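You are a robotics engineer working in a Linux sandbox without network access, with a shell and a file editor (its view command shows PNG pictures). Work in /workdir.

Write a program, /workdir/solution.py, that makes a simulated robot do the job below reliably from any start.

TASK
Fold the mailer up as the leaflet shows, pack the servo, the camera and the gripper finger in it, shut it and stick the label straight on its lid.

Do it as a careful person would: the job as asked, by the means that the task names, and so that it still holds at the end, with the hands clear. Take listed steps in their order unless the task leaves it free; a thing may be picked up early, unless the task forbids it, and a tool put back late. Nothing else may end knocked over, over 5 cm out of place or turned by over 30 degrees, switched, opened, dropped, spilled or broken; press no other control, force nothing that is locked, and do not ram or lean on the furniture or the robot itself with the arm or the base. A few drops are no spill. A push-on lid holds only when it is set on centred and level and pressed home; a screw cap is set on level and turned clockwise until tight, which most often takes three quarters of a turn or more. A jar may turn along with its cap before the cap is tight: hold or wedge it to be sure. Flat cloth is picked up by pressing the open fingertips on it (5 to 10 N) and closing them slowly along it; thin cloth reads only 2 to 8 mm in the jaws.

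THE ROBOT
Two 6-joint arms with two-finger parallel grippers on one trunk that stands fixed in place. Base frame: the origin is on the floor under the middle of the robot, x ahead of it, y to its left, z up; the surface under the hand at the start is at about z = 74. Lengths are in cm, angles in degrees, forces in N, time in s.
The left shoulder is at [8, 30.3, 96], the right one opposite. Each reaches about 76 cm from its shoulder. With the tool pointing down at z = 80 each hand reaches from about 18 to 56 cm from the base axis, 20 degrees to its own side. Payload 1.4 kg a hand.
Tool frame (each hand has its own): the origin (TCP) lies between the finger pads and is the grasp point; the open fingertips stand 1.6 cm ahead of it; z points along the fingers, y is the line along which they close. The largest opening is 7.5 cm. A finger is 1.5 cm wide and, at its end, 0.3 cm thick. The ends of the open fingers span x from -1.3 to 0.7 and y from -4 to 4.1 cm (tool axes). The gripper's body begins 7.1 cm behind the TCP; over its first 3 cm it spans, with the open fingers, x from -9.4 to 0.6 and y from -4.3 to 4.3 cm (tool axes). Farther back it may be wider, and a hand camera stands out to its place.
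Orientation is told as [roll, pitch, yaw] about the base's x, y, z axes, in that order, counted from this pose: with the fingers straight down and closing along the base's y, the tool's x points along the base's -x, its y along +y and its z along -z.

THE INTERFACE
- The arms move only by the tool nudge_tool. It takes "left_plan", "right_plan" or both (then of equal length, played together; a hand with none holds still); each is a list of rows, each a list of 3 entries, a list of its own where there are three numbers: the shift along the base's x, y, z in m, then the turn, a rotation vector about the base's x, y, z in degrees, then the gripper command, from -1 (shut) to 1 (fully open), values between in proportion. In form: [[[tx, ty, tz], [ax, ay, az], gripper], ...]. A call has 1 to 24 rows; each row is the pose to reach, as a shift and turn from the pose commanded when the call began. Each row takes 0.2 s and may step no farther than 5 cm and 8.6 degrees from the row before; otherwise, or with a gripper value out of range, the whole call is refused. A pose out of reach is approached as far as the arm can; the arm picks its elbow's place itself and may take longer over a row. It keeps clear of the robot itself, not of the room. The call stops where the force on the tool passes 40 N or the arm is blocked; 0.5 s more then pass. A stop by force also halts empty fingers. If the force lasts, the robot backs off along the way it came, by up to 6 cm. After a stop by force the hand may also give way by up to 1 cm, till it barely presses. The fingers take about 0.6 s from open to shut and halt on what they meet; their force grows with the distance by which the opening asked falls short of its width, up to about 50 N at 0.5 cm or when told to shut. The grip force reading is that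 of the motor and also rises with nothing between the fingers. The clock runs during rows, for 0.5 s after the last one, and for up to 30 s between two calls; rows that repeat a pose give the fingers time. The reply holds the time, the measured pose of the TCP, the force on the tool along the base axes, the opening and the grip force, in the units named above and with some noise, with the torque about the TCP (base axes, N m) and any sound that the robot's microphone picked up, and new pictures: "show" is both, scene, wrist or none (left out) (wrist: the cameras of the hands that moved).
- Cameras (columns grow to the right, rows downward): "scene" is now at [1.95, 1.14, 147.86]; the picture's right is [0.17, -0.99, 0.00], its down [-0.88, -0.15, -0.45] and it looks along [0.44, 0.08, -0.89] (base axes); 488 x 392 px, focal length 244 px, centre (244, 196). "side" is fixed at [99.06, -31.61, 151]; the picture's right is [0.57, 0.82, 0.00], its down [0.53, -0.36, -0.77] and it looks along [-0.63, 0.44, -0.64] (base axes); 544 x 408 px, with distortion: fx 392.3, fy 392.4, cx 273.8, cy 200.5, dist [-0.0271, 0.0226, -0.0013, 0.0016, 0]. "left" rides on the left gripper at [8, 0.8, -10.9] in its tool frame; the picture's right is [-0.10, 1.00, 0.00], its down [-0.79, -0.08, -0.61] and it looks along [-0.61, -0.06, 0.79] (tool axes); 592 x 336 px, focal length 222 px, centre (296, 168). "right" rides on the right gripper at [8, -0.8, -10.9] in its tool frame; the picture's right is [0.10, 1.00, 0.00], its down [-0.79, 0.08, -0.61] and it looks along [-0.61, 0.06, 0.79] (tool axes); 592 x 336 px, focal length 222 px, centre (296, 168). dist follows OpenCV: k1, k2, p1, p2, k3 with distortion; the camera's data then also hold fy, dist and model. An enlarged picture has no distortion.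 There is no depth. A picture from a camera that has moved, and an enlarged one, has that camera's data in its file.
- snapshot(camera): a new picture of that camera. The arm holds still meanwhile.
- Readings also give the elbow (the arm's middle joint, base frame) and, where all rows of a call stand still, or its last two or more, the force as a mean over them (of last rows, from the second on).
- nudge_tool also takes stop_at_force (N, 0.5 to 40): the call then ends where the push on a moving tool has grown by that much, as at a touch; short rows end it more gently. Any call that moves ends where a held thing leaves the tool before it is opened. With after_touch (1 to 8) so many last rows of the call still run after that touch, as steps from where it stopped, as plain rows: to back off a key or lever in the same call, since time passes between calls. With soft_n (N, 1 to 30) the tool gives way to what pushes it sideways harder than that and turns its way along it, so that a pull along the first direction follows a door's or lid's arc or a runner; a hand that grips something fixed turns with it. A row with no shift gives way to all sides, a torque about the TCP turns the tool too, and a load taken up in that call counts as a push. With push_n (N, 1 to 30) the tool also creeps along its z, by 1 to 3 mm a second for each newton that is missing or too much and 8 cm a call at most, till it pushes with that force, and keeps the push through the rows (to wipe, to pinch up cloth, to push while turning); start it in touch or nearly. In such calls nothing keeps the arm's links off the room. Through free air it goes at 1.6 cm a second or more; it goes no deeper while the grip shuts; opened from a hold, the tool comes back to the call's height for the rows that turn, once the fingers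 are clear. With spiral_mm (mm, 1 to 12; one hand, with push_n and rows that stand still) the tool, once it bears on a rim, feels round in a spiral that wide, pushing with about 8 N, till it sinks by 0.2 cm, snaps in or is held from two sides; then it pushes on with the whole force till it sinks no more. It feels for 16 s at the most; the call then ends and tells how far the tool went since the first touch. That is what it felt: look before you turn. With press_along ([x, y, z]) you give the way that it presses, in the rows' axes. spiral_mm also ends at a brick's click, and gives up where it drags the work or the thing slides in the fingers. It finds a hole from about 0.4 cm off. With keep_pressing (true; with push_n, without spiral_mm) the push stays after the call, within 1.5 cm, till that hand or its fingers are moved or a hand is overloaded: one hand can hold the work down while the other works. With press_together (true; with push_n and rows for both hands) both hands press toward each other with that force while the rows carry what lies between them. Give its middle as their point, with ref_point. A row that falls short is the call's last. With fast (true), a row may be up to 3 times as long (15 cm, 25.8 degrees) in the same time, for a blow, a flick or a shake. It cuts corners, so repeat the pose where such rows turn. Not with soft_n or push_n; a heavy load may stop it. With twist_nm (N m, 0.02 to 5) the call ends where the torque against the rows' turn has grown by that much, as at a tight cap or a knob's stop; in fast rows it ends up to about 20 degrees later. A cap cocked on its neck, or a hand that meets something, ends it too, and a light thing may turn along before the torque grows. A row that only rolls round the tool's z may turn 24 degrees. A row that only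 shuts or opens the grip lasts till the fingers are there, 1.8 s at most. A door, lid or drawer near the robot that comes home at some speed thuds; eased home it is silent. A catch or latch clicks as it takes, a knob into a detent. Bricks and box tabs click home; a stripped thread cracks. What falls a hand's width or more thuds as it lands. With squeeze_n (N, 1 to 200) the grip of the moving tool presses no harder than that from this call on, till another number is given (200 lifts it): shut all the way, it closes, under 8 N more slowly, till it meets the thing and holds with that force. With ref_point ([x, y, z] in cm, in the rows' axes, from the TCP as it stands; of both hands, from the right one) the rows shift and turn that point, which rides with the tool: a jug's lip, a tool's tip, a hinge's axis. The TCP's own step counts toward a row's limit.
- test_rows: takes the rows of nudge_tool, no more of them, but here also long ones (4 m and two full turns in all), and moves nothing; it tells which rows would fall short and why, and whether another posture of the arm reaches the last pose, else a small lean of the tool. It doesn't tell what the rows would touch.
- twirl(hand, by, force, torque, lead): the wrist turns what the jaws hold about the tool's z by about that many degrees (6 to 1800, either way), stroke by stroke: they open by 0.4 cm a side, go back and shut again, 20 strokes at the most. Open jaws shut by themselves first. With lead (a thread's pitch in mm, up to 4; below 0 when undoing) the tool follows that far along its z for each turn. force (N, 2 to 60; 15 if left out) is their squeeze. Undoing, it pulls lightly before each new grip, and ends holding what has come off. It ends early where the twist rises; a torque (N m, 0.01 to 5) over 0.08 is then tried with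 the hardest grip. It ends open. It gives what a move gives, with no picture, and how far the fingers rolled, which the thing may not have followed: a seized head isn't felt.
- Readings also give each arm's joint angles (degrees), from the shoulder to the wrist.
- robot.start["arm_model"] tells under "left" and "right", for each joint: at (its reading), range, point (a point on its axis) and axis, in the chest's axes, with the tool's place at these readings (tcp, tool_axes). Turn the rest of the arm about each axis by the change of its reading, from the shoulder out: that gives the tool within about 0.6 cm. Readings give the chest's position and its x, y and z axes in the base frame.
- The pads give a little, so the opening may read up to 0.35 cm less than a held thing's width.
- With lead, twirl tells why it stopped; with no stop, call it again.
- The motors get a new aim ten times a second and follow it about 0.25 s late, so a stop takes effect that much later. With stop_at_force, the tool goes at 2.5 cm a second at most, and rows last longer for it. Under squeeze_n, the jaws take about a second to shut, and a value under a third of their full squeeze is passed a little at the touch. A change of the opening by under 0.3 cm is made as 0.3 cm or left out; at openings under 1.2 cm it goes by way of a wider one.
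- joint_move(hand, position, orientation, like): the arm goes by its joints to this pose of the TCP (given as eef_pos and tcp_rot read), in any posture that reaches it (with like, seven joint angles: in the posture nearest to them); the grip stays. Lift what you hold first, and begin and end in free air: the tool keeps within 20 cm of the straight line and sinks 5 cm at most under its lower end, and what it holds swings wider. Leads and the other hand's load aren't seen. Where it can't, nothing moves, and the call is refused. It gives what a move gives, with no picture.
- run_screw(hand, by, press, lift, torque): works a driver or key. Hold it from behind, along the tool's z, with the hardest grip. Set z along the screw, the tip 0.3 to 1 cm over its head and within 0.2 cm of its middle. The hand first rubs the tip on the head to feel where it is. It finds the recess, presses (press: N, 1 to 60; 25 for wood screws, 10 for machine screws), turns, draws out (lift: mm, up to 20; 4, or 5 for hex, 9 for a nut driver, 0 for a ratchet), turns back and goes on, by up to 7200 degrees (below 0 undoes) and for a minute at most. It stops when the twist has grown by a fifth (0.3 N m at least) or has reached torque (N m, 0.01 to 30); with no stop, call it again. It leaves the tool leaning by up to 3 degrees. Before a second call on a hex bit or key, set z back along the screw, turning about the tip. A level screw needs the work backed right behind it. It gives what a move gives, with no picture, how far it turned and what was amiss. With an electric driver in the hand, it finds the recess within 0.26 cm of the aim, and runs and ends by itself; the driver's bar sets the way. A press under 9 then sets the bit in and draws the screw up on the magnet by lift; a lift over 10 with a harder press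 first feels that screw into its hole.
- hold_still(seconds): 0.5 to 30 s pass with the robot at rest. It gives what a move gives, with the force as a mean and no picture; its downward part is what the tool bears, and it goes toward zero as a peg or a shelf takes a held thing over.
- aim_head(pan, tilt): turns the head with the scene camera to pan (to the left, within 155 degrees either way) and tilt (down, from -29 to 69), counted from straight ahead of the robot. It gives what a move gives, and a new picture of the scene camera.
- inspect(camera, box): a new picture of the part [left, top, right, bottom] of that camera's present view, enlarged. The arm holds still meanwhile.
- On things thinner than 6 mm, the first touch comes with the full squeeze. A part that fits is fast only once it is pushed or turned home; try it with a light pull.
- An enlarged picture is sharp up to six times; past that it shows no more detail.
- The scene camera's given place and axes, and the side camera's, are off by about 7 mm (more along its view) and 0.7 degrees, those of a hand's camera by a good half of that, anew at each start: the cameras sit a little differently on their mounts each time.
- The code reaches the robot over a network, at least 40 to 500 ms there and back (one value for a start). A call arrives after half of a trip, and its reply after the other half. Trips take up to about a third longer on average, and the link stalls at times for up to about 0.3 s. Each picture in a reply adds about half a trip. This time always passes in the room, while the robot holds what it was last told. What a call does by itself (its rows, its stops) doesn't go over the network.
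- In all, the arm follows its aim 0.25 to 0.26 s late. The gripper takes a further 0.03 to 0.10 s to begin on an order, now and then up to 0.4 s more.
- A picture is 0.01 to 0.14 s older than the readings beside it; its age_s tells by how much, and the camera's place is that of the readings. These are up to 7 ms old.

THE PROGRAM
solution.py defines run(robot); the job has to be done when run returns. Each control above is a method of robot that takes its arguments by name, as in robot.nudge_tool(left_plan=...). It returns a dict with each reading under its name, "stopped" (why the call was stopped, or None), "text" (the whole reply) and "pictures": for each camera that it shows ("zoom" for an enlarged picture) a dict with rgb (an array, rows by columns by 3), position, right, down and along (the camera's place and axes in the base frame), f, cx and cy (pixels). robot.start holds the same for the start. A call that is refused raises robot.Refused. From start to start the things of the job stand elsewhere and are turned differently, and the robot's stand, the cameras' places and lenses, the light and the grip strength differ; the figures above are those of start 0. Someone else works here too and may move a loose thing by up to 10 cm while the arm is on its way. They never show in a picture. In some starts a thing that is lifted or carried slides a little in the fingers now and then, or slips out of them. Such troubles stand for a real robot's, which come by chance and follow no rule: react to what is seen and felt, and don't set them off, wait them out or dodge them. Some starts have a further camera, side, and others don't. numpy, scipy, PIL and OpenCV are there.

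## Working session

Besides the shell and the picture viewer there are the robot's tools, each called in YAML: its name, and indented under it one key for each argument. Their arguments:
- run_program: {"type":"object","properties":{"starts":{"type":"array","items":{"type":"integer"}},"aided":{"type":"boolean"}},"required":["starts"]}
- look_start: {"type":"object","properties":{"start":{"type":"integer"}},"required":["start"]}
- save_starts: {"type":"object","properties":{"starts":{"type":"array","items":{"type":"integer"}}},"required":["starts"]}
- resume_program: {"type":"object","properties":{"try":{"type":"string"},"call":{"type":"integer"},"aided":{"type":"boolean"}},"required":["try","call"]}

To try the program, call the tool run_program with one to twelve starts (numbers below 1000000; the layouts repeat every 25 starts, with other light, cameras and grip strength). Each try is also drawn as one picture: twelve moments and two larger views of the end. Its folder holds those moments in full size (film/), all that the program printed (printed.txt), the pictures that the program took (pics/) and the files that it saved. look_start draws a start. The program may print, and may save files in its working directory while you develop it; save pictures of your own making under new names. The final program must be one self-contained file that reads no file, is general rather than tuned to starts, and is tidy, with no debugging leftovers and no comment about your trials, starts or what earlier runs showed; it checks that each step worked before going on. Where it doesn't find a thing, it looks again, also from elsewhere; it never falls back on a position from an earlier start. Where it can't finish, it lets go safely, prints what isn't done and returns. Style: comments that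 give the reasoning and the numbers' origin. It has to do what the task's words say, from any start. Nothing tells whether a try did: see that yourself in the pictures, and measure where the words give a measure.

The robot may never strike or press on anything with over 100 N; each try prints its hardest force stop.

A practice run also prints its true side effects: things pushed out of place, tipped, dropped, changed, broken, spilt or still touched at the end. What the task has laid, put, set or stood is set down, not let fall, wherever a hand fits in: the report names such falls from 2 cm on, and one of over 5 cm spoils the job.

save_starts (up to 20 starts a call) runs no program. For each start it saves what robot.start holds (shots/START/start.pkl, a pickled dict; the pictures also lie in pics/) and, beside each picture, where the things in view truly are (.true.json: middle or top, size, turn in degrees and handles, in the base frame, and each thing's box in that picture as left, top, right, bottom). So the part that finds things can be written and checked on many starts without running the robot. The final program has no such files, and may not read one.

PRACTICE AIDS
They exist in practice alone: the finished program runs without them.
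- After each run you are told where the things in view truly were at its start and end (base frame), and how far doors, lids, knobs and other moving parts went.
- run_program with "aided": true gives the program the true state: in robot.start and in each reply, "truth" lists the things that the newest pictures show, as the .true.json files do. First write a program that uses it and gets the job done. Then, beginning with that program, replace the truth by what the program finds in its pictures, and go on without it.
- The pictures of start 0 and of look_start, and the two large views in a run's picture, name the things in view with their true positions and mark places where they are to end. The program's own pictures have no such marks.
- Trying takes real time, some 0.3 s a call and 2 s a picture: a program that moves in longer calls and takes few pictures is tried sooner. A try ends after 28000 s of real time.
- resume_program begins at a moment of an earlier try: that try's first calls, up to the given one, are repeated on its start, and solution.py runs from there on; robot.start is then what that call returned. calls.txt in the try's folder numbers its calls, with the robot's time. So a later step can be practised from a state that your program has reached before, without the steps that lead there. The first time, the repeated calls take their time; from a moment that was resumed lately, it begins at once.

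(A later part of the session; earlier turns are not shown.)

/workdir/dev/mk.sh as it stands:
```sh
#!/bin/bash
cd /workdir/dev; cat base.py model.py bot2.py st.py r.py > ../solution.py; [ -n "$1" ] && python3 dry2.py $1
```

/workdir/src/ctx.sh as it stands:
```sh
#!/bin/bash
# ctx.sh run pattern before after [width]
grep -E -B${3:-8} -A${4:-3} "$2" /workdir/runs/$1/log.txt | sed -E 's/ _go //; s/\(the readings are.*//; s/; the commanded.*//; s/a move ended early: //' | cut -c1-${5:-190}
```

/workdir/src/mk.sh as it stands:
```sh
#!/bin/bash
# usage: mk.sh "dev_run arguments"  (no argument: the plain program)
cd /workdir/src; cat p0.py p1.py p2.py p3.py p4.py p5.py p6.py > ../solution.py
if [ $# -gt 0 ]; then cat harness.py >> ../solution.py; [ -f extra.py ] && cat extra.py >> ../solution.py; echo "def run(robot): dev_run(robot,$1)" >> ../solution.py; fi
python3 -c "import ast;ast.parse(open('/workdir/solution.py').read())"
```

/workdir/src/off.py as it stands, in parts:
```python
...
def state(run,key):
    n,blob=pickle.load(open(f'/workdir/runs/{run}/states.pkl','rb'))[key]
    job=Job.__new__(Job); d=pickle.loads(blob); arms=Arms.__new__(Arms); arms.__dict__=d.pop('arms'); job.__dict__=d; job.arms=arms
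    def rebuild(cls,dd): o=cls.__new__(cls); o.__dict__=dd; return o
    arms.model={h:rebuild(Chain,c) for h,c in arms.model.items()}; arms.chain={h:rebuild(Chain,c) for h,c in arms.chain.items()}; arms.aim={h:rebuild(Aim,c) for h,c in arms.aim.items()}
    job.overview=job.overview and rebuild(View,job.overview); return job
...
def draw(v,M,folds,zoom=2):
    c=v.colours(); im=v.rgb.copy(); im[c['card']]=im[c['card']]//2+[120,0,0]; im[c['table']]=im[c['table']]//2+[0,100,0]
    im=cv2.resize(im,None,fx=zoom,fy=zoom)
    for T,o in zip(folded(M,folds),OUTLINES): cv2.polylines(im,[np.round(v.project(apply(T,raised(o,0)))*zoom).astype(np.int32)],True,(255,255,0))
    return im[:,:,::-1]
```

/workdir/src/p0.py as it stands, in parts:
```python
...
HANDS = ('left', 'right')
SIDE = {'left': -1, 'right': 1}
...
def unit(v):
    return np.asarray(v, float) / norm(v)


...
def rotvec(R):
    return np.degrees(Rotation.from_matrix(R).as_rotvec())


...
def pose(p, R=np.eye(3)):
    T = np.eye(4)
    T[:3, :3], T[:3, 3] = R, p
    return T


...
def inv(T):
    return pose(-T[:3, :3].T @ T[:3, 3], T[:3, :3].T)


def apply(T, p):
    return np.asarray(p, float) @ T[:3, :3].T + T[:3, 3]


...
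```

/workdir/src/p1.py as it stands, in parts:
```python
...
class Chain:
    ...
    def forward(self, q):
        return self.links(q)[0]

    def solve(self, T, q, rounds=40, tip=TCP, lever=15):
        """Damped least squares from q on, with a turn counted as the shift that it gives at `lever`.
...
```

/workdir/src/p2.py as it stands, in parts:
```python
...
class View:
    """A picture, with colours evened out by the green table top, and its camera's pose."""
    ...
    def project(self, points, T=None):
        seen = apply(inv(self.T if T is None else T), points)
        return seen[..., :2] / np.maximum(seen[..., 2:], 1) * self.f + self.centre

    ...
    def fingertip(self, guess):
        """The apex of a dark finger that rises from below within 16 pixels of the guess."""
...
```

```bash
cd /workdir/runs; ../src/ctx.sh 080_start4 "FAILED Stopped" 9 3 200;  ../src/ctx.sh 080_start0 "=== 9,3" 2 7 170; for r in 0 4; do ../src/ctx.sh 080_start$r "=== 3,0" 0 13 200; done
```

```text
81 l[-5.4,9.1,1.1] e[-0.1,0.1,-0.1] F[-3,-3,2] g00 r[5.3,9.0,1.0] e[0,0,-0.2] F[1,-1,2] g00  Lbe=172 Rbe=172 
82 l[-20.2,9.0,11.7] e[-0.2,0,-0.3] F[1,2,0] g00 r[20.1,8.9,11.6] e[0.1,-0.1,-0.4] F[-1,3,0] g00  MAI(38.4,-4.3,0.1,-90) Lbe=92 Rbe=91 
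83 LOOK [ 38.3  -3.9 -89.2] err [-0.1  0.4  0.8] n 271  {'Lbe': 92, 'Rbe': 92}
=== 5,0 raising the front wall call 83 t 138 15:39:01
84 l[-2.4,3.0,9.8] e[0.1,0,-0.2] F[-2,-1,0] g00 r[2.3,-13.0,11.9] e[0.1,0,-0.1] F[0,0,0] g2.00  
85 LOOK [ 38.3  -3.9 -89.2] err [-0.1  0.4  0.8] n 163  {'F': 0}
86 l[-2.3,2.9,1.6] e[0.2,-0.1,0.1] F[-1,0,0] g00 r[2.2,-14.2,1.1] e[0,0,-0.1] F[0,1,0] g2.00  
87 l[-2.8,3.0,0.2] e[-0.3,0,-0.1] F[-1,-1,22] g00 r[2.4,-14.3,0.1] e[0.2,-0.1,0.1] F[1,0,5] g2.00  Lbe=96 
88 l[-2.1,3.0,0.7] e[0,0,0] F[-1,1,4] g00 r[2.3,-12.0,0.3] e[0,0,0] F[1,-1,-1] g2.00  stopped in row 12 (left hand): the arm was blocked (hand on something outside)
FAILED Stopped('stopped in row 12 (left hand): the arm was blocked (hand on something outside)
89 l[-1.8,3.0,1.0] e[0.3,0,0.3] F[-1,0,2] g1.19  Lbe=92 
90 r[2.3,-11.6,0.3] e[0,0.4,0] F[0,-1,4] g3.22  
91 l[-5.4,2.0,4.1] e[-0.7,-1.0,-0.9] F[1,1,0] g1.19  Lbe=83 
--
248 l[-15.2,-5.9,11.5] e[-0.2,-0.7,-1.2] F[1,1,-1] g4.47  
=== 12,0 packing the gripper finger call 248 t 439 15:49:20
249 l[-37.4,-21.6,24.8] e[-0.2,-1.0,-1.2] F[0,0,0] g00 r[38.7,-16.4,25.8] e[0,-0.1,-0.2] F[0,1,0] g00  
250 LOOK [ 43.3  -0.3 -93.9] err [-0.1  0.5  0.1] n 161  
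251 SPOT gripper finger 3.64 [ 40.6  29.9 180. ] err [-0.5  0.1  0. ]
252 l[-30.3,-3.0,6.2] e[-0.2,-1.1,-1.2] F[0,0,1] g5.86  
253 SPOT gripper finger 3.17 [ 40.4  30.  180. ] err [-0.7  0.2  0. ]
254 l[-30.4,-3.0,1.8] e[-0.2,-0.9,-1.1] F[1,0,1] g5.86  
255 l[-30.3,-2.4,0.6] e[0,0,0] F[0,-1,0] g5.86  stopped in row 3 (left hand): the force on the tool passed its limit at 40 N 
FAILED Stopped('stopped in row 3 (left hand): the force on the tool passed its limit at 40 N 
256 l[-30.3,-2.3,0.6] e[0,0,0] F[1,-2,4] g7.08  
257 r[38.8,-15.9,25.7] e[0,-0.1,-0.1] F[-1,0,0] g1.19  
258 l[-30.1,-5.1,4.8] e[0,0,0.1] F[1,2,-2] g7.08  
179 l[-8.2,2.2,2.7] e[0.3,-0.6,-0.4] F[-2,-2,7] g2.66  Li=137 Lt=19 
181 l[-8.7,2.3,2.5] e[0.4,-0.5,-0.3] F[-2,-2,6] g1.76  Li=128 Lt=41 
=== 9,3 folding the left side call 181 t 336 15:46:06
183 l[-9.2,-3.7,7.6] e[0.3,-0.5,0.3] F[2,-9,22] g1.66  MAI(39.3,9.7,0.1,-91) Li=114 Lt=56 
184 l[-9.4,4.1,2.9] e[0,0,0] F[-1,-2,5] g0.93  Li=89 Lt=91 heard: click, click stopped in row 12 (left hand): the force on the tool passed its limit at 44 N 
185 l[-9.2,4.4,2.9] e[0,0,0] F[1,0,1] g1.54  stopped in row 11 (left hand): the force on the tool passed its limit at 42 N 
186 l[-9.2,-3.2,7.5] e[0.3,0,0] F[0,0,0] g2.53  
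=== 9,4 folding the left side call 186 t 346 15:46:29
187 l[-9.7,-1.8,3.6] e[-0.2,-0.8,-0.9] F[0,-1,0] g2.53 r[9.7,-1.2,4.2] e[0.2,-0.2,-0.3] F[-2,0,-1] g0.86  MAI(39.7,9.8,0.5,-88,t2) 
188 l[-9.6,-1.7,3.6] e[-0.1,-0.7,-0.9] F[0,-1,1] g0.86  
=== 3,0 bending the inner walls call 50 t 83 15:37:06
51 l[-25.3,-0.1,2.9] e[0.1,-0.1,-0.1] F[1,0,0] g1.98 r[25.4,-0.1,2.9] e[0,-0.1,-0.1] F[0,0,1] g1.98  
52 LOOK [ 37.7   9.7 -89.1] err [ 0.1 -0.  -0.1] n 253  {'Li': 0, 'Ri': 1}
53 l[-25.4,-0.1,1.1] e[0,-0.1,-0.1] F[0,0,1] g1.98 r[25.4,-0.1,1.2] e[0,-0.1,0] F[0,-1,1] g1.98  
54 l[-25.4,-0.1,0] e[0,-0.1,0] F[0,1,4] g1.98 r[25.5,-0.3,-0.1] e[0.1,-0.3,-0.1] F[-1,-3,5] g1.98  
55 l[-23.4,-0.1,0] e[0.2,-0.1,0] F[-11,1,2] g2.11 r[23.5,-0.2,0] e[-0.1,-0.2,0] F[13,-2,3] g2.11  
56 l[-22.9,0.1,2.6] e[0.2,0.1,0.2] F[-11,0,1] g2.11 r[23.1,-0.1,2.5] e[-0.1,-0.1,0.1] F[11,0,2] g2.11  Li=11 Lt=11 Ri=11 Rt=10 
57 l[-22.7,-1.0,2.6] e[0.5,-1.0,0.2] F[-11,-2,3] g2.11 r[23.2,-0.5,2.8] e[0.1,-0.5,0.3] F[12,-2,3] g2.11  
58 l[-20.5,-0.8,5.4] e[0.7,-0.8,0.2] F[-8,0,8] g2.08 r[20.7,-0.5,5.7] e[-0.5,-0.5,0.5] F[8,0,9] g2.05  Li=44 Ri=52 Rt=7 
59 l[-25.3,-0.1,3.9] e[0.1,-0.1,-0.1] F[0,0,1] g1.98 r[25.3,-0.1,3.9] e[-0.1,-0.1,-0.1] F[0,0,-1] g1.98  MAI(38.1,9.8,0.1,-90) Li=18 Lt=0 Ri=24 Rt=0 
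60 l[-17.9,0,5.1] e[0.3,0,0.7] F[-2,0,1] g2.02 r[18.0,-0.1,5.2] e[-0.2,-0.1,0.8] F[4,-2,4] g2.02  MAI(38.2,10.3,0.1,-90) Li=72 Lt=11 Ri=70 Rt=10 
61 l[-24.9,-0.1,5.0] e[0.1,-0.1,0] F[0,0,-1] g1.98 r[25.0,-0.2,4.8] e[0,-0.2,-0.2] F[-1,0,0] g1.98  Li=34 Lt=1 Ri=32 Rt=1 
62 l[-25.0,-0.1,10] e[0,-0.1,0] F[0,-1,-1] g1.98 r[25.0,0,10] e[0,0,0] F[-1,-1,-1] g1.98  
63 LOOK [ 38.2  10.  -90.1] err [ 0.1 -0.1 -0.1] n 258  {'Li': 36, 'Ri': 35}
=== 3,0 bending the inner walls call 58 t 89 15:37:32
59 l[-25.5,-0.1,2.9] e[-0.1,-0.1,-0.1] F[0,1,0] g2.00 r[25.6,-0.1,3.0] e[0.2,-0.1,0] F[0,1,1] g2.00  
60 LOOK [ 39.5  -5.2 -86.5] err [-0.1  0.4  0.5] n 256  {'Li': -1, 'Ri': -1}
61 l[-25.5,0,1.1] e[-0.1,0,-0.1] F[0,0,1] g2.00 r[25.6,-0.1,1.2] e[0.2,-0.1,0] F[1,-1,1] g2.00  
62 l[-25.5,-0.1,0.2] e[-0.1,-0.1,0.2] F[-1,-1,6] g2.00 r[25.6,-0.1,0.2] e[0.2,-0.1,0.2] F[2,0,5] g2.00  
63 l[-23.0,0.2,0.3] e[0.6,0.2,0.3] F[-11,0,4] g2.09 r[23.6,0,0.3] e[0,0,0.3] F[12,0,4] g2.09  
64 l[-22.7,-0.1,2.6] e[0.5,-0.1,0.1] F[-11,0,2] g2.09 r[23.2,0.1,2.5] e[0,0.1,0] F[12,1,-1] g2.09  Lt=10 Li=10 Rt=9 Ri=9 
65 l[-22.6,0,2.7] e[0.6,0,0.3] F[-11,-2,2] g2.09 r[23.2,0.9,2.6] e[0,0.9,0.2] F[13,2,2] g2.12  MAI(39.1,-4.7,0.1,-89) 
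66 l[-20.6,0.1,5.4] e[0.6,0.1,0.2] F[-10,0,6] g2.06 r[21.0,0.9,5.6] e[-0.3,0.9,0.4] F[9,1,7] g2.06  Li=41 Ri=44 
67 l[-25.2,-0.2,4.0] e[0.2,-0.2,0] F[1,2,0] g2.00 r[25.2,-0.3,3.8] e[-0.2,-0.3,-0.2] F[0,-1,1] g2.00  MAI(38.8,-4.3,0.2,-90) Lt=-0 Li=16 Rt=-0 Ri=19 
68 l[-18.2,0,5.0] e[0,0,0.6] F[-2,0,2] g2.00 r[18.1,0.1,5.2] e[-0.1,0.1,0.8] F[1,0,0] g2.00  Lo=4 Lt=10 Li=63 Ro=3 Rt=9 Ri=68 
69 l[-25.0,-0.2,5.0] e[0,-0.2,0] F[0,3,-1] g2.00 r[24.9,0,5.0] e[-0.1,0,0] F[-1,0,-1] g2.00  Lo=1 Lt=1 Li=29 Rt=1 Ri=32 
70 l[-25.1,-0.1,9.9] e[-0.1,-0.1,-0.1] F[1,0,1] g2.00 r[24.8,0,9.9] e[-0.2,0,-0.1] F[-1,0,0] g2.00  
71 LOOK [ 38.5  -3.9 -90. ] err [-0.1  0.4  0. ] n 260  {'Li': 32, 'Ri': 35}
```

```bash
cd /workdir/runs; grep -h -A1 CAL 080_start*/log.txt | grep CAL| cut -c1-330; sed -n 292,348p ../src/p2.py; grep -n "held thing" 080_start*/log.txt | cut -c1-60
```

```text
CAL [ 29.8   6.8 -85.2] ([29.7, 6.8, 74.1], -85.0) [209, 148, 168, 174, 170, 124, 71, 164, 169, 139, 139] {'left': array([ 0.1, -1.1,  1. , -1.8, -0.8, -5.1]), 'right': array([-1.3, -1.4,  1.9, -1.4, -2.2, -0.2])}
CAL [  47.3  -10.7 -112.6] ([47.6, -10.9, 74.1], -113.0) [254, 142, 108, 179, 124, 138, 165, 215, 187, 51, 136] {'left': array([-0.2, -3.5,  4.8,  3.2,  1.2,  0.4]), 'right': array([ 0.1, -1.9,  3.1,  1.7,  0.2, -0.5])}
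CAL [ 40.9 -18.7 -26.6] ([40.9, -19.2, 74.1], -27.0) [240, 179, 168, 162, 146, 79, 157, 216, 174, 95, 186] {'left': array([ 0. , -1.6,  3.2, -1.5,  2. , -1.8]), 'right': array([ 0.2, -1.1,  1.9, -0.5, -0.3,  3.3])}
        x = least_squares(errors, x, loss='cauchy', f_scale=max(0.6, reach / 4), x_scale=spread, max_nfev=12).x
    return *state(x), int((np.abs(errors(x)[:-len(x)]) < 1).sum())


def nudged(x):
    return pose(x[:3], from_rotvec(x[3:]))


def fit_robot(models, scene, shots, M):
    """Fits the arms, the cameras' mounts and the blank to pictures of the flat blank.

    shots holds (hand, joint angles, tool pose as read, opening, view). The open fingertips
    in these pictures tie each hand's camera to its tool. Gives the arms, the mounts, the
    blank and, for each picture, the number of outline points that agree.
    """
    # How far each may be off: six joints, the arm's foot and the camera, for each hand; then
    # the scene camera and the blank. These are the stated errors of readings and mounts.
    spread = vec(*([1.2, 1.2, 1.2, 2.5, 2.5, 4] + [0.7] * 3 + [0.4] * 9) * 2, *[0.7] * 6, 3, 3, 5, 0.05)
    views = [scene] + [shot[-1] for shot in shots]
    unbend = [inv(models[hand].forward(q)) for hand, q, *_ in shots]
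    tips = []
    for hand, _, read, gap, view in shots:
        for s in (-1, 1):
            apex = apply(read, [0.51, s * (gap / 2 + 0.2), 1.49])    # the corner that the camera sees
            pixel = view.fingertip(view.project(apex, view.given))
            if pixel is not None:
                tips.append((hand, view, apex, pixel))

    def state(x):
        chain, mount = {}, {'scene': nudged(x[36:42])}
        for hand, y in zip(HANDS, x[:36].reshape(2, 18)):
            foot = pose(models[hand].point[0])
            chain[hand], mount[hand] = models[hand].bent(y[:6], foot @ nudged(y[6:12]) @ inv(foot)), nudged(y[12:])
        tools = [chain[hand].forward(q) @ back for (hand, q, *_), back in zip(shots, unbend)]
        cameras = [scene.given @ mount['scene']]
        cameras += [fix @ view.given @ mount[hand] for fix, (hand, *_, view) in zip(tools, shots)]
        return chain, mount, flat(*(place(M) + x[42:45]), TABLE + x[45]), cameras, tools

    def errors(x):
        _, mount, blank, cameras, tools = state(x)
        frames = folded(blank, {})
        outline = [v.edge_errors(e, frames, T) for v, e, T in zip(views, edges, cameras)]
        fingers = [1.5 * (view.project(apex, view.given @ mount[hand]) - pixel) for hand, view, apex, pixel in tips]
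        # The tool is read to within some millimetres.
        shifts = [apply(fix, shot[2][:3, 3]) - shot[2][:3, 3] for fix, shot in zip(tools, shots)]
        # A picture's points err together, so that the known spreads weigh as much as 9 of them.
        return outline + fingers + shifts + [3 * x / spread]

    x = np.zeros(len(spread))
    for reach in (36, 24, 12, 6, 3):
        blank, cameras = state(x)[2:4]
        for view, T in zip(views, cameras):
            view.T = T
        edges = [view.card_edges(folded(blank, {}), reach) for view in views]
        x = least_squares(lambda y: np.concatenate(errors(y)), x, x_scale=spread, loss='soft_l1',
                          f_scale=max(0.7, reach / 6), max_nfev=8).x
    return *state(x)[:3], [int((np.abs(e) < 2).sum()) for e in errors(x)[:len(views)]]
```

```bash
cd /workdir/src; cat > t7.py <<'E'
from off import *
import glob,os
run=sys.argv[1]; job=state(run,(0,0)); job2=state(run,(1,0))
names=sorted(os.path.basename(f)[:-4] for f in glob.glob(f'/workdir/runs/{run}/pics/*.png'))
hn=[n for n in names if n.endswith(('left','right')) and not n.startswith('000')][:10]; zn=[n for n in names if n.endswith('zoom') and n>hn[-1]][0]
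shots=[]; tiles=[]
for n in hn:
    h=n.split('_')[1]; p=json.load(open(f'/workdir/runs/{run}/pics/{n}.json')); p['rgb']=np.array(Image.open(f'/workdir/runs/{run}/pics/{n}.png').convert('RGB')); v=View(p); v.rgb=p['rgb']
    s=SIDE[h]; u,_,vt=np.linalg.svd(np.c_[unit([0.1*s,1,0]),unit([-0.79,0.08*s,-0.61]),unit([-0.61,0.06*s,0.79])]); C=pose([8,-0.8*s,-10.9],u@vt)
    read=v.given@inv(C); m=job.arms.model[h]; q=m.solve(read,m.at,100)[0]; shots.append((h,q,read,7.49,v))
    o=[]
    for sd in (-1,1):
        g=v.project(apply(read,[0.51,sd*(7.49/2+0.2),1.49]),v.given); f=v.fingertip(g); o.append(None if f is None else f-g)
    print(n,o)
    v.T=job2.arms.chain[h].forward(q)@inv(m.forward(q))@v.given@job2.mount[h]
    if h=='left': tiles.append(cv2.resize(draw(v,job2.M,{},1),None,fx=.8,fy=.8))
for h in HANDS: print(h,job2.mount[h][:3,3],rotvec(job2.mount[h][:3,:3]))
cv2.imwrite('/tmp/t.png',np.vstack([np.hstack(tiles[:2]),np.hstack(tiles[2:4])]))
E
python3 t7.py 080_start16; cp /tmp/t.png /tmp/t16.png; python3 t7.py 080_start0 | tail -5
```

```text
004_left [array([ 5.9, -2.4]), array([ 3.1, -1.9])]
004_right [array([11.9,  1.1]), array([4.3, 0.7])]
005_left [array([ 5.9, -2.3]), array([ 3.1, -1.9])]
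005_right [array([11.6,  2.1]), None]
007_left [array([ 9.9, -4.3]), array([ 2.8, -1.9])]
007_right [array([11.8,  2.2]), array([4.1, 0.7])]
008_left [array([ 5.7, -2.3]), array([ 2.8, -1.8])]
008_right [array([11.6,  2.2]), array([4.3, 0.7])]
009_left [array([ 5.9, -2.3]), array([ 3.1, -1.9])]
009_right [array([11.6,  2.1]), array([4.1, 0.6])]
left [ 0.1 -0.1 -0.3] [-0.6 -0.9  0. ]
right [-0.5 -0.1 -0.9] [-0.5 -0.2 -0. ]
008_right [array([-2.1, -5.9]), array([ 0. , -6.3])]
010_left [array([-5.6,  1.7]), array([-6.1,  1.1])]
010_right [array([-2.2, -5.8]), array([-0.2, -6.3])]
left [ 0.3 -0.1 -0. ] [ 0.2  0.1 -0. ]
right [-0.1  0.2  0.2] [-0.6  0.3  0.2]
```

View /tmp/t16.png

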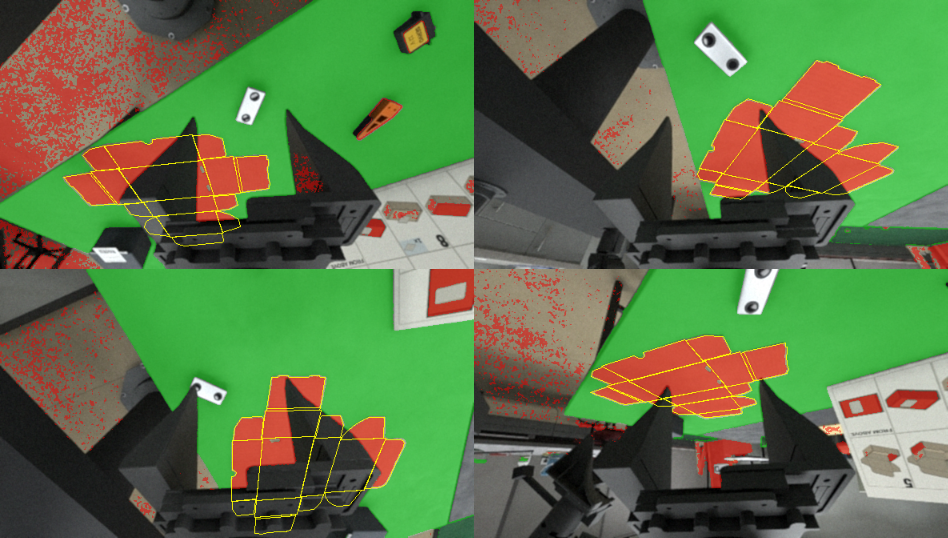

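```bash
cd /workdir && wc -l src/*.py && cat mk.sh && cat src/p0*.py src/p1*.py
```

```text
    27 src/collect.py
    78 src/dry.py
    48 src/fake.py
   116 src/harness.py
    25 src/off.py
   132 src/p0.py
   247 src/p1.py
   442 src/p2.py
   230 src/p3.py
   227 src/p4.py
   323 src/p5.py
   278 src/p6.py
     9 src/q.py
    28 src/t1.py
    44 src/t2.py
    28 src/t3.py
    12 src/t4.py
    14 src/t5.py
    12 src/t6.py
    18 src/t7.py
  2338 totalcat: mk.sh: No such file or directory
```

```bash
cd /workdir && cat src/p3*.py
```

```text
# ---------------------------------------------------------------- looking and keeping clear

ROOM = Chart((0, -80), (100, 80), 0.5)
AHEAD = flat(39, 0, -90)     # the mailer's frame when it lies straight before the robot
PLATE = 15.5                 # the robot's own base plate reaches this far ahead, and this high


def hand_points(gap):
    """Points on a hand's fingers, body, camera and wrist, in the tool's frame."""
    points = [(x, s * (gap / 2 + np.interp(z, [-7.1, 1.6], [1.8, 0.3])), z)
              for s in (-1, 1) for z in np.arange(1.6, -7.1, -1)
              for x in np.linspace(np.interp(z, [-4.5, -3.4, 1.6], [-9.4, -5, -0.6]), 0.65, 5)]
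    points += itertools.product(np.linspace(-9.4, 0.6, 5), (-4.3, 0, 4.3), (-7.1, -10.1))
    points += itertools.product((6.3, 10.3), (-2.9, 2.9), (-10.5, -14.5))
    points += itertools.product((-7.9, -0.9), (-3.5, 3.5), (-15, -20))
    return np.array(points)


def footprint(frame, outlines, margin=0):
    """The cells of ROOM under outlines that are given in `frame`."""
    image = np.zeros(ROOM.shape, np.uint8)
    for outline in outlines:
        paint(image, ROOM.pixel(apply(frame, raised(outline, 0))))
    return grown(image, round(margin / ROOM.cell)) > 0


class Bench:
    """The robot at its table: where things are, and where a hand may go."""

    def __init__(self, robot):
        self.arms = Arms(robot)
        self.mount = {camera: np.eye(4) for camera in HANDS + ('scene',)}
        self.overview = None             # the scene camera's last whole picture
        self.M, self.folds = None, {}    # the mailer's frame and how far its creases are bent
        self.spares = {}                 # the frames of the spares
        self.label = None                # the label's frame on its feeder
        self.edge = None                 # x of the table's front edge
        self.fixtures = np.zeros(ROOM.shape)

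    def at(self, *arguments, **more):
        return aim(self.M, *arguments, **more)

    def go(self, **paths):
        return self.arms.go(**paths)

    def both(self, make, waypoints, **how):
        waypoints = list(waypoints)
        return self.go(**{h: [make(h, *w) for w in waypoints] for h in HANDS}, **how)

    def park(self, *hands, gap=0):
        """Out of the scene camera's sight of the table."""
        self.go(**{h: aim(AHEAD, [SIDE[h] * 38, -14, 26], lean(h, 0, 8, 10), gap) for h in hands or HANDS},
                step=4.5, swing=8)

    def view(self, camera, picture):
        view = View(picture)
        view.T = view.given @ self.mount[camera]
        if camera in HANDS:
            view.T = self.arms.correction(camera) @ view.T
        return view

    def snap(self, camera):
        return self.view(camera, self.arms.call('snapshot', camera=camera)['pictures'][camera])

    def turn_head(self, pan, tilt):
        self.overview = self.view('scene', self.arms.call('aim_head', pan=pan, tilt=tilt)['pictures']['scene'])

    def zoom(self, points, margin):
        """An enlarged picture of the scene camera with `margin` cm around these points."""
        view, points = self.overview, np.atleast_2d(points)
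        pixels = view.project(points, view.given @ self.mount['scene'])
        size = np.array(view.red.shape[::-1])
        spare = margin * view.f / norm(points.mean(0) - view.T[:3, 3])
        low, high = pixels.min(0) - spare, pixels.max(0) + spare
        span = size * np.clip(((high - low) / size).max(), 1 / 6, 1)
        corner = np.clip((low + high - span) / 2, 0, size - span)
        box_in_view = np.r_[corner, corner + span].astype(int).tolist()
        return self.view('scene', self.arms.call('inspect', camera='scene', box=box_in_view)['pictures']['zoom'])

    def mailer_view(self):
        return self.zoom(carried(folded(self.M, self.folds), EDGE_PANEL, EDGE_POINT), 7)

    def look(self, loose=None):
        """Measures the mailer's place and the creases in `loose` (name: lowest, highest angle).

        Tells whether the mailer lies elsewhere than was thought.
        """
        loose = loose or {}
        view = self.mailer_view()
        seeds = [self.M]
        score, rough = spot_mailer(view, self.M, self.folds, range(-32, 33, 4), 13)
        if score > 0.5 and max(np.divide(apart(rough, self.M), (1.2, 5))) > 1:
            seeds.append(rough)
        fits = [fit_mailer(view, M, likeliest_folds(view, M, self.folds, loose), loose) for M in seeds]
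        M, folds, count = max(fits, key=lambda fit: fit[2])
        moved = count >= 20 and max(np.divide(apart(M, self.M), (0.7, 3))) > 1
        if count >= 20:
            self.M, self.folds = M, folds
        return moved

    def approach(self, make, loose=None, **how):
        """Goes to the hovering aims that `make` gives, and follows if the mailer was moved meanwhile."""
        for _ in range(3):
            self.go(**make(), **how)
            if not self.look(loose):
                return

    def find_blank(self):
        """Looks for the flat blank, turning the head if it is not in plain sight."""
        for pan, tilt in ((0, 62), (-20, 58), (20, 58)):
            self.turn_head(pan, tilt)
            score, self.M = spot_mailer(self.overview, flat(45, 0, 0), {}, range(0, 360, 4), 35)
            if score > 1:
                view = self.mailer_view()
                self.M, _, count = fit_mailer(view, self.M, {}, reaches=(16, 8, 4, 2.5))
                if count >= 40:
                    return view
        raise Failed('the mailer is not to be seen')

    def calibrate(self):
        """Learns where hands and cameras truly are from pictures of the flat blank."""
        # Five poses near those of the work that differ in every joint: u, v, z, out, near, roll.
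        poses = ((20, -6, 16, 0, 0, 25), (18, 0, 13, 14, 0, 90), (23, 6, 19, -8, 15, 105),
                 (15, -3, 14, 25, 28, 35), (23, 0, 20, -8, 0, 60))
        self.park(gap=7.5)
        self.find_blank()
        # The hands keep to the blank's side of the table, but clear of the leaflet and the feeder.
        station = flat(39, np.clip(self.M[1, 3], -4, 4), -90)
        shots = []
        for u, v, z, *attitude in poses:
            reply = self.go(**{h: aim(station, [SIDE[h] * u, v, z], lean(h, *attitude), 7.5) for h in HANDS},
                            step=4.5, swing=8, hold=1, options=dict(show='wrist'))
            shots += [(h, self.arms.angles(h), self.arms.read(h), self.arms.gap(h), View(reply['pictures'][h]))
                      for h in HANDS]
        before = self.M
        self.park()
        scene = self.find_blank()
        if max(np.divide(apart(before, self.M), (0.4, 1.5))) > 1:
            raise Failed('the mailer was moved while the cameras measured it')
        chains, mount, M, counts = fit_robot(self.arms.model, scene, shots, self.M)
        if min(sum(counts[1::2]), sum(counts[2::2])) < 150:
            raise Failed('the hands\' cameras do not agree on the mailer\'s outline')
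        self.arms.chain, self.mount, self.M = chains, mount, flat(*place(M))
        self.overview.T = self.overview.given @ mount['scene']
        for h in HANDS:
            self.arms.aim[h] = Aim(self.arms.true(h), 0)

    def find_spare(self, name, around=None):
        """Looks for a spare with the scene camera, then with the left hand's from several places."""
        areas = [(around - 14, around + 14)] if around is not None else []
        areas += [(vec(16, y - 32), vec(68, y + 32)) for y in (31, -10)]
        found = []
        for low, high in areas:
            found.append(spot_spare(self.zoom(raised([low, high], TABLE), 0), name, low, high))
            if found[-1][0] > SURE:
                break
        for y in (40, 15, -10) if max(score for score, _ in found) <= SURE else ():
            self.go(left=aim(flat(42, y, -90), [0, 0, 27], lean('left', 0, -8), 0), step=4.5, swing=8)
            found.append(spot_spare(self.snap('left'), name, (16, y - 25), (68, y + 25)))
            if found[-1][0] > SURE:
                break
        score, frame = max(found, key=lambda f: f[0])
        if score < LIKELY:
            raise Failed(f'the {name} is not to be seen')
        self.spares[name] = frame

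    def find_label(self):
        for attempt in range(3):
            score, frame = spot_label(self.snap('scene'), (15, -70), (80, 20))
            if score > 1.3:
                self.label, share = fit_label(self.zoom(frame[:3, 3], 10), frame, 0.003)
                if share > 0.5:
                    return
            self.park('right')
            self.turn_head(-12 * (attempt + 1), 62)
        raise Failed('the label is not to be seen')

    def survey(self):
        """Finds the spares, the label, the table's front edge and all that stands fixed on it."""
        view = self.overview
        colour = view.from_above(ROOM)
        table = cv2.morphologyEx(colour['table'].astype(np.uint8), cv2.MORPH_OPEN, np.ones((5, 5)))
        self.edge = np.percentile([row.argmax() for row in table if row.any()], 30) * ROOM.cell
        other = ~colour['table'] & ~footprint(self.M, OUTLINES, 1.5)
        for name in SPARES:
            self.find_spare(name)
            other &= ~footprint(self.spares[name], [disc(0, 0, 6.5)])
        self.find_label()
        feeder = np.vstack([apply(self.label, raised(FEEDER, z)) for z in (0, TABLE - LABEL_LEVEL)])
        hidden = view.on_level(view.project(feeder), TABLE)[:, :2].astype(np.float32)
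        other &= ~footprint(np.eye(4), [cv2.convexHull(hidden)[:, 0]], 2.5)
        self.raise_fixtures(cv2.morphologyEx(other.astype(np.uint8), cv2.MORPH_OPEN, np.ones((7, 7))))

    def raise_fixtures(self, solid):
        """Takes all that is not table to rise from its near edge as the leaflet does, by 1.35 in 1."""
        for i in range(1, ROOM.shape[1]):
            self.fixtures[:, i] = solid[:, i] * (self.fixtures[:, i - 1] + 1.35 * ROOM.cell)
        self.fixtures[:, :int((self.edge + 2) / ROOM.cell)] = 0
        self.fixtures[:, :int(PLATE / ROOM.cell)] = PLATE

    def heights(self, margin, spares=SPARES, mailer=True, slack=0):
        """How high things stand over each cell of ROOM: each widened by `margin`, the fixtures lowered by `slack`."""
        heights = np.maximum(self.fixtures - slack, (LABEL_LEVEL - TABLE) * footprint(self.label, [FEEDER, LABEL]))
        for name in spares:
            heights = np.maximum(heights, SPARE_HEIGHT * footprint(self.spares[name], SPARES[name]['outline']))
        for T, outline in zip(folded(self.M, self.folds), OUTLINES) if mailer else ():
            top = apply(T, raised(outline, 0))[:, 2].max() - TABLE
            if top > 1:
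                heights = np.maximum(heights, top * footprint(T, [outline]))
        return grown(heights, round(margin / ROOM.cell))

    def reaches(self, hand, goal):
        """Whether the arm gets there from its usual posture with 6 degrees left in each joint."""
        chain = self.arms.chain[hand]
        start = aim(AHEAD, [SIDE[hand] * 22, 0, 10], lean(hand, 0, 10), 0).T
        q = chain.at
        for share in (0, 0.35, 0.7, 1):
            q, reached = chain.solve(between(start, goal.T, share), q, 25 if share == 1 else 5)
        return reached and np.abs(q[:, None] - chain.range).min() > 6

    def fits(self, hand, goals, heights):
        """Whether the hand is clear of all things at these aims, and reaches them."""
        for goal in goals:
            points = apply(goal.T, hand_points(goal.gap))
            under = ROOM.at(heights, points)
            if (points[:, 2] - TABLE < np.where(under > 0, under + 0.3, -0.3)).any():
                return False
        return all(self.reaches(hand, goal) for goal in goals)
```

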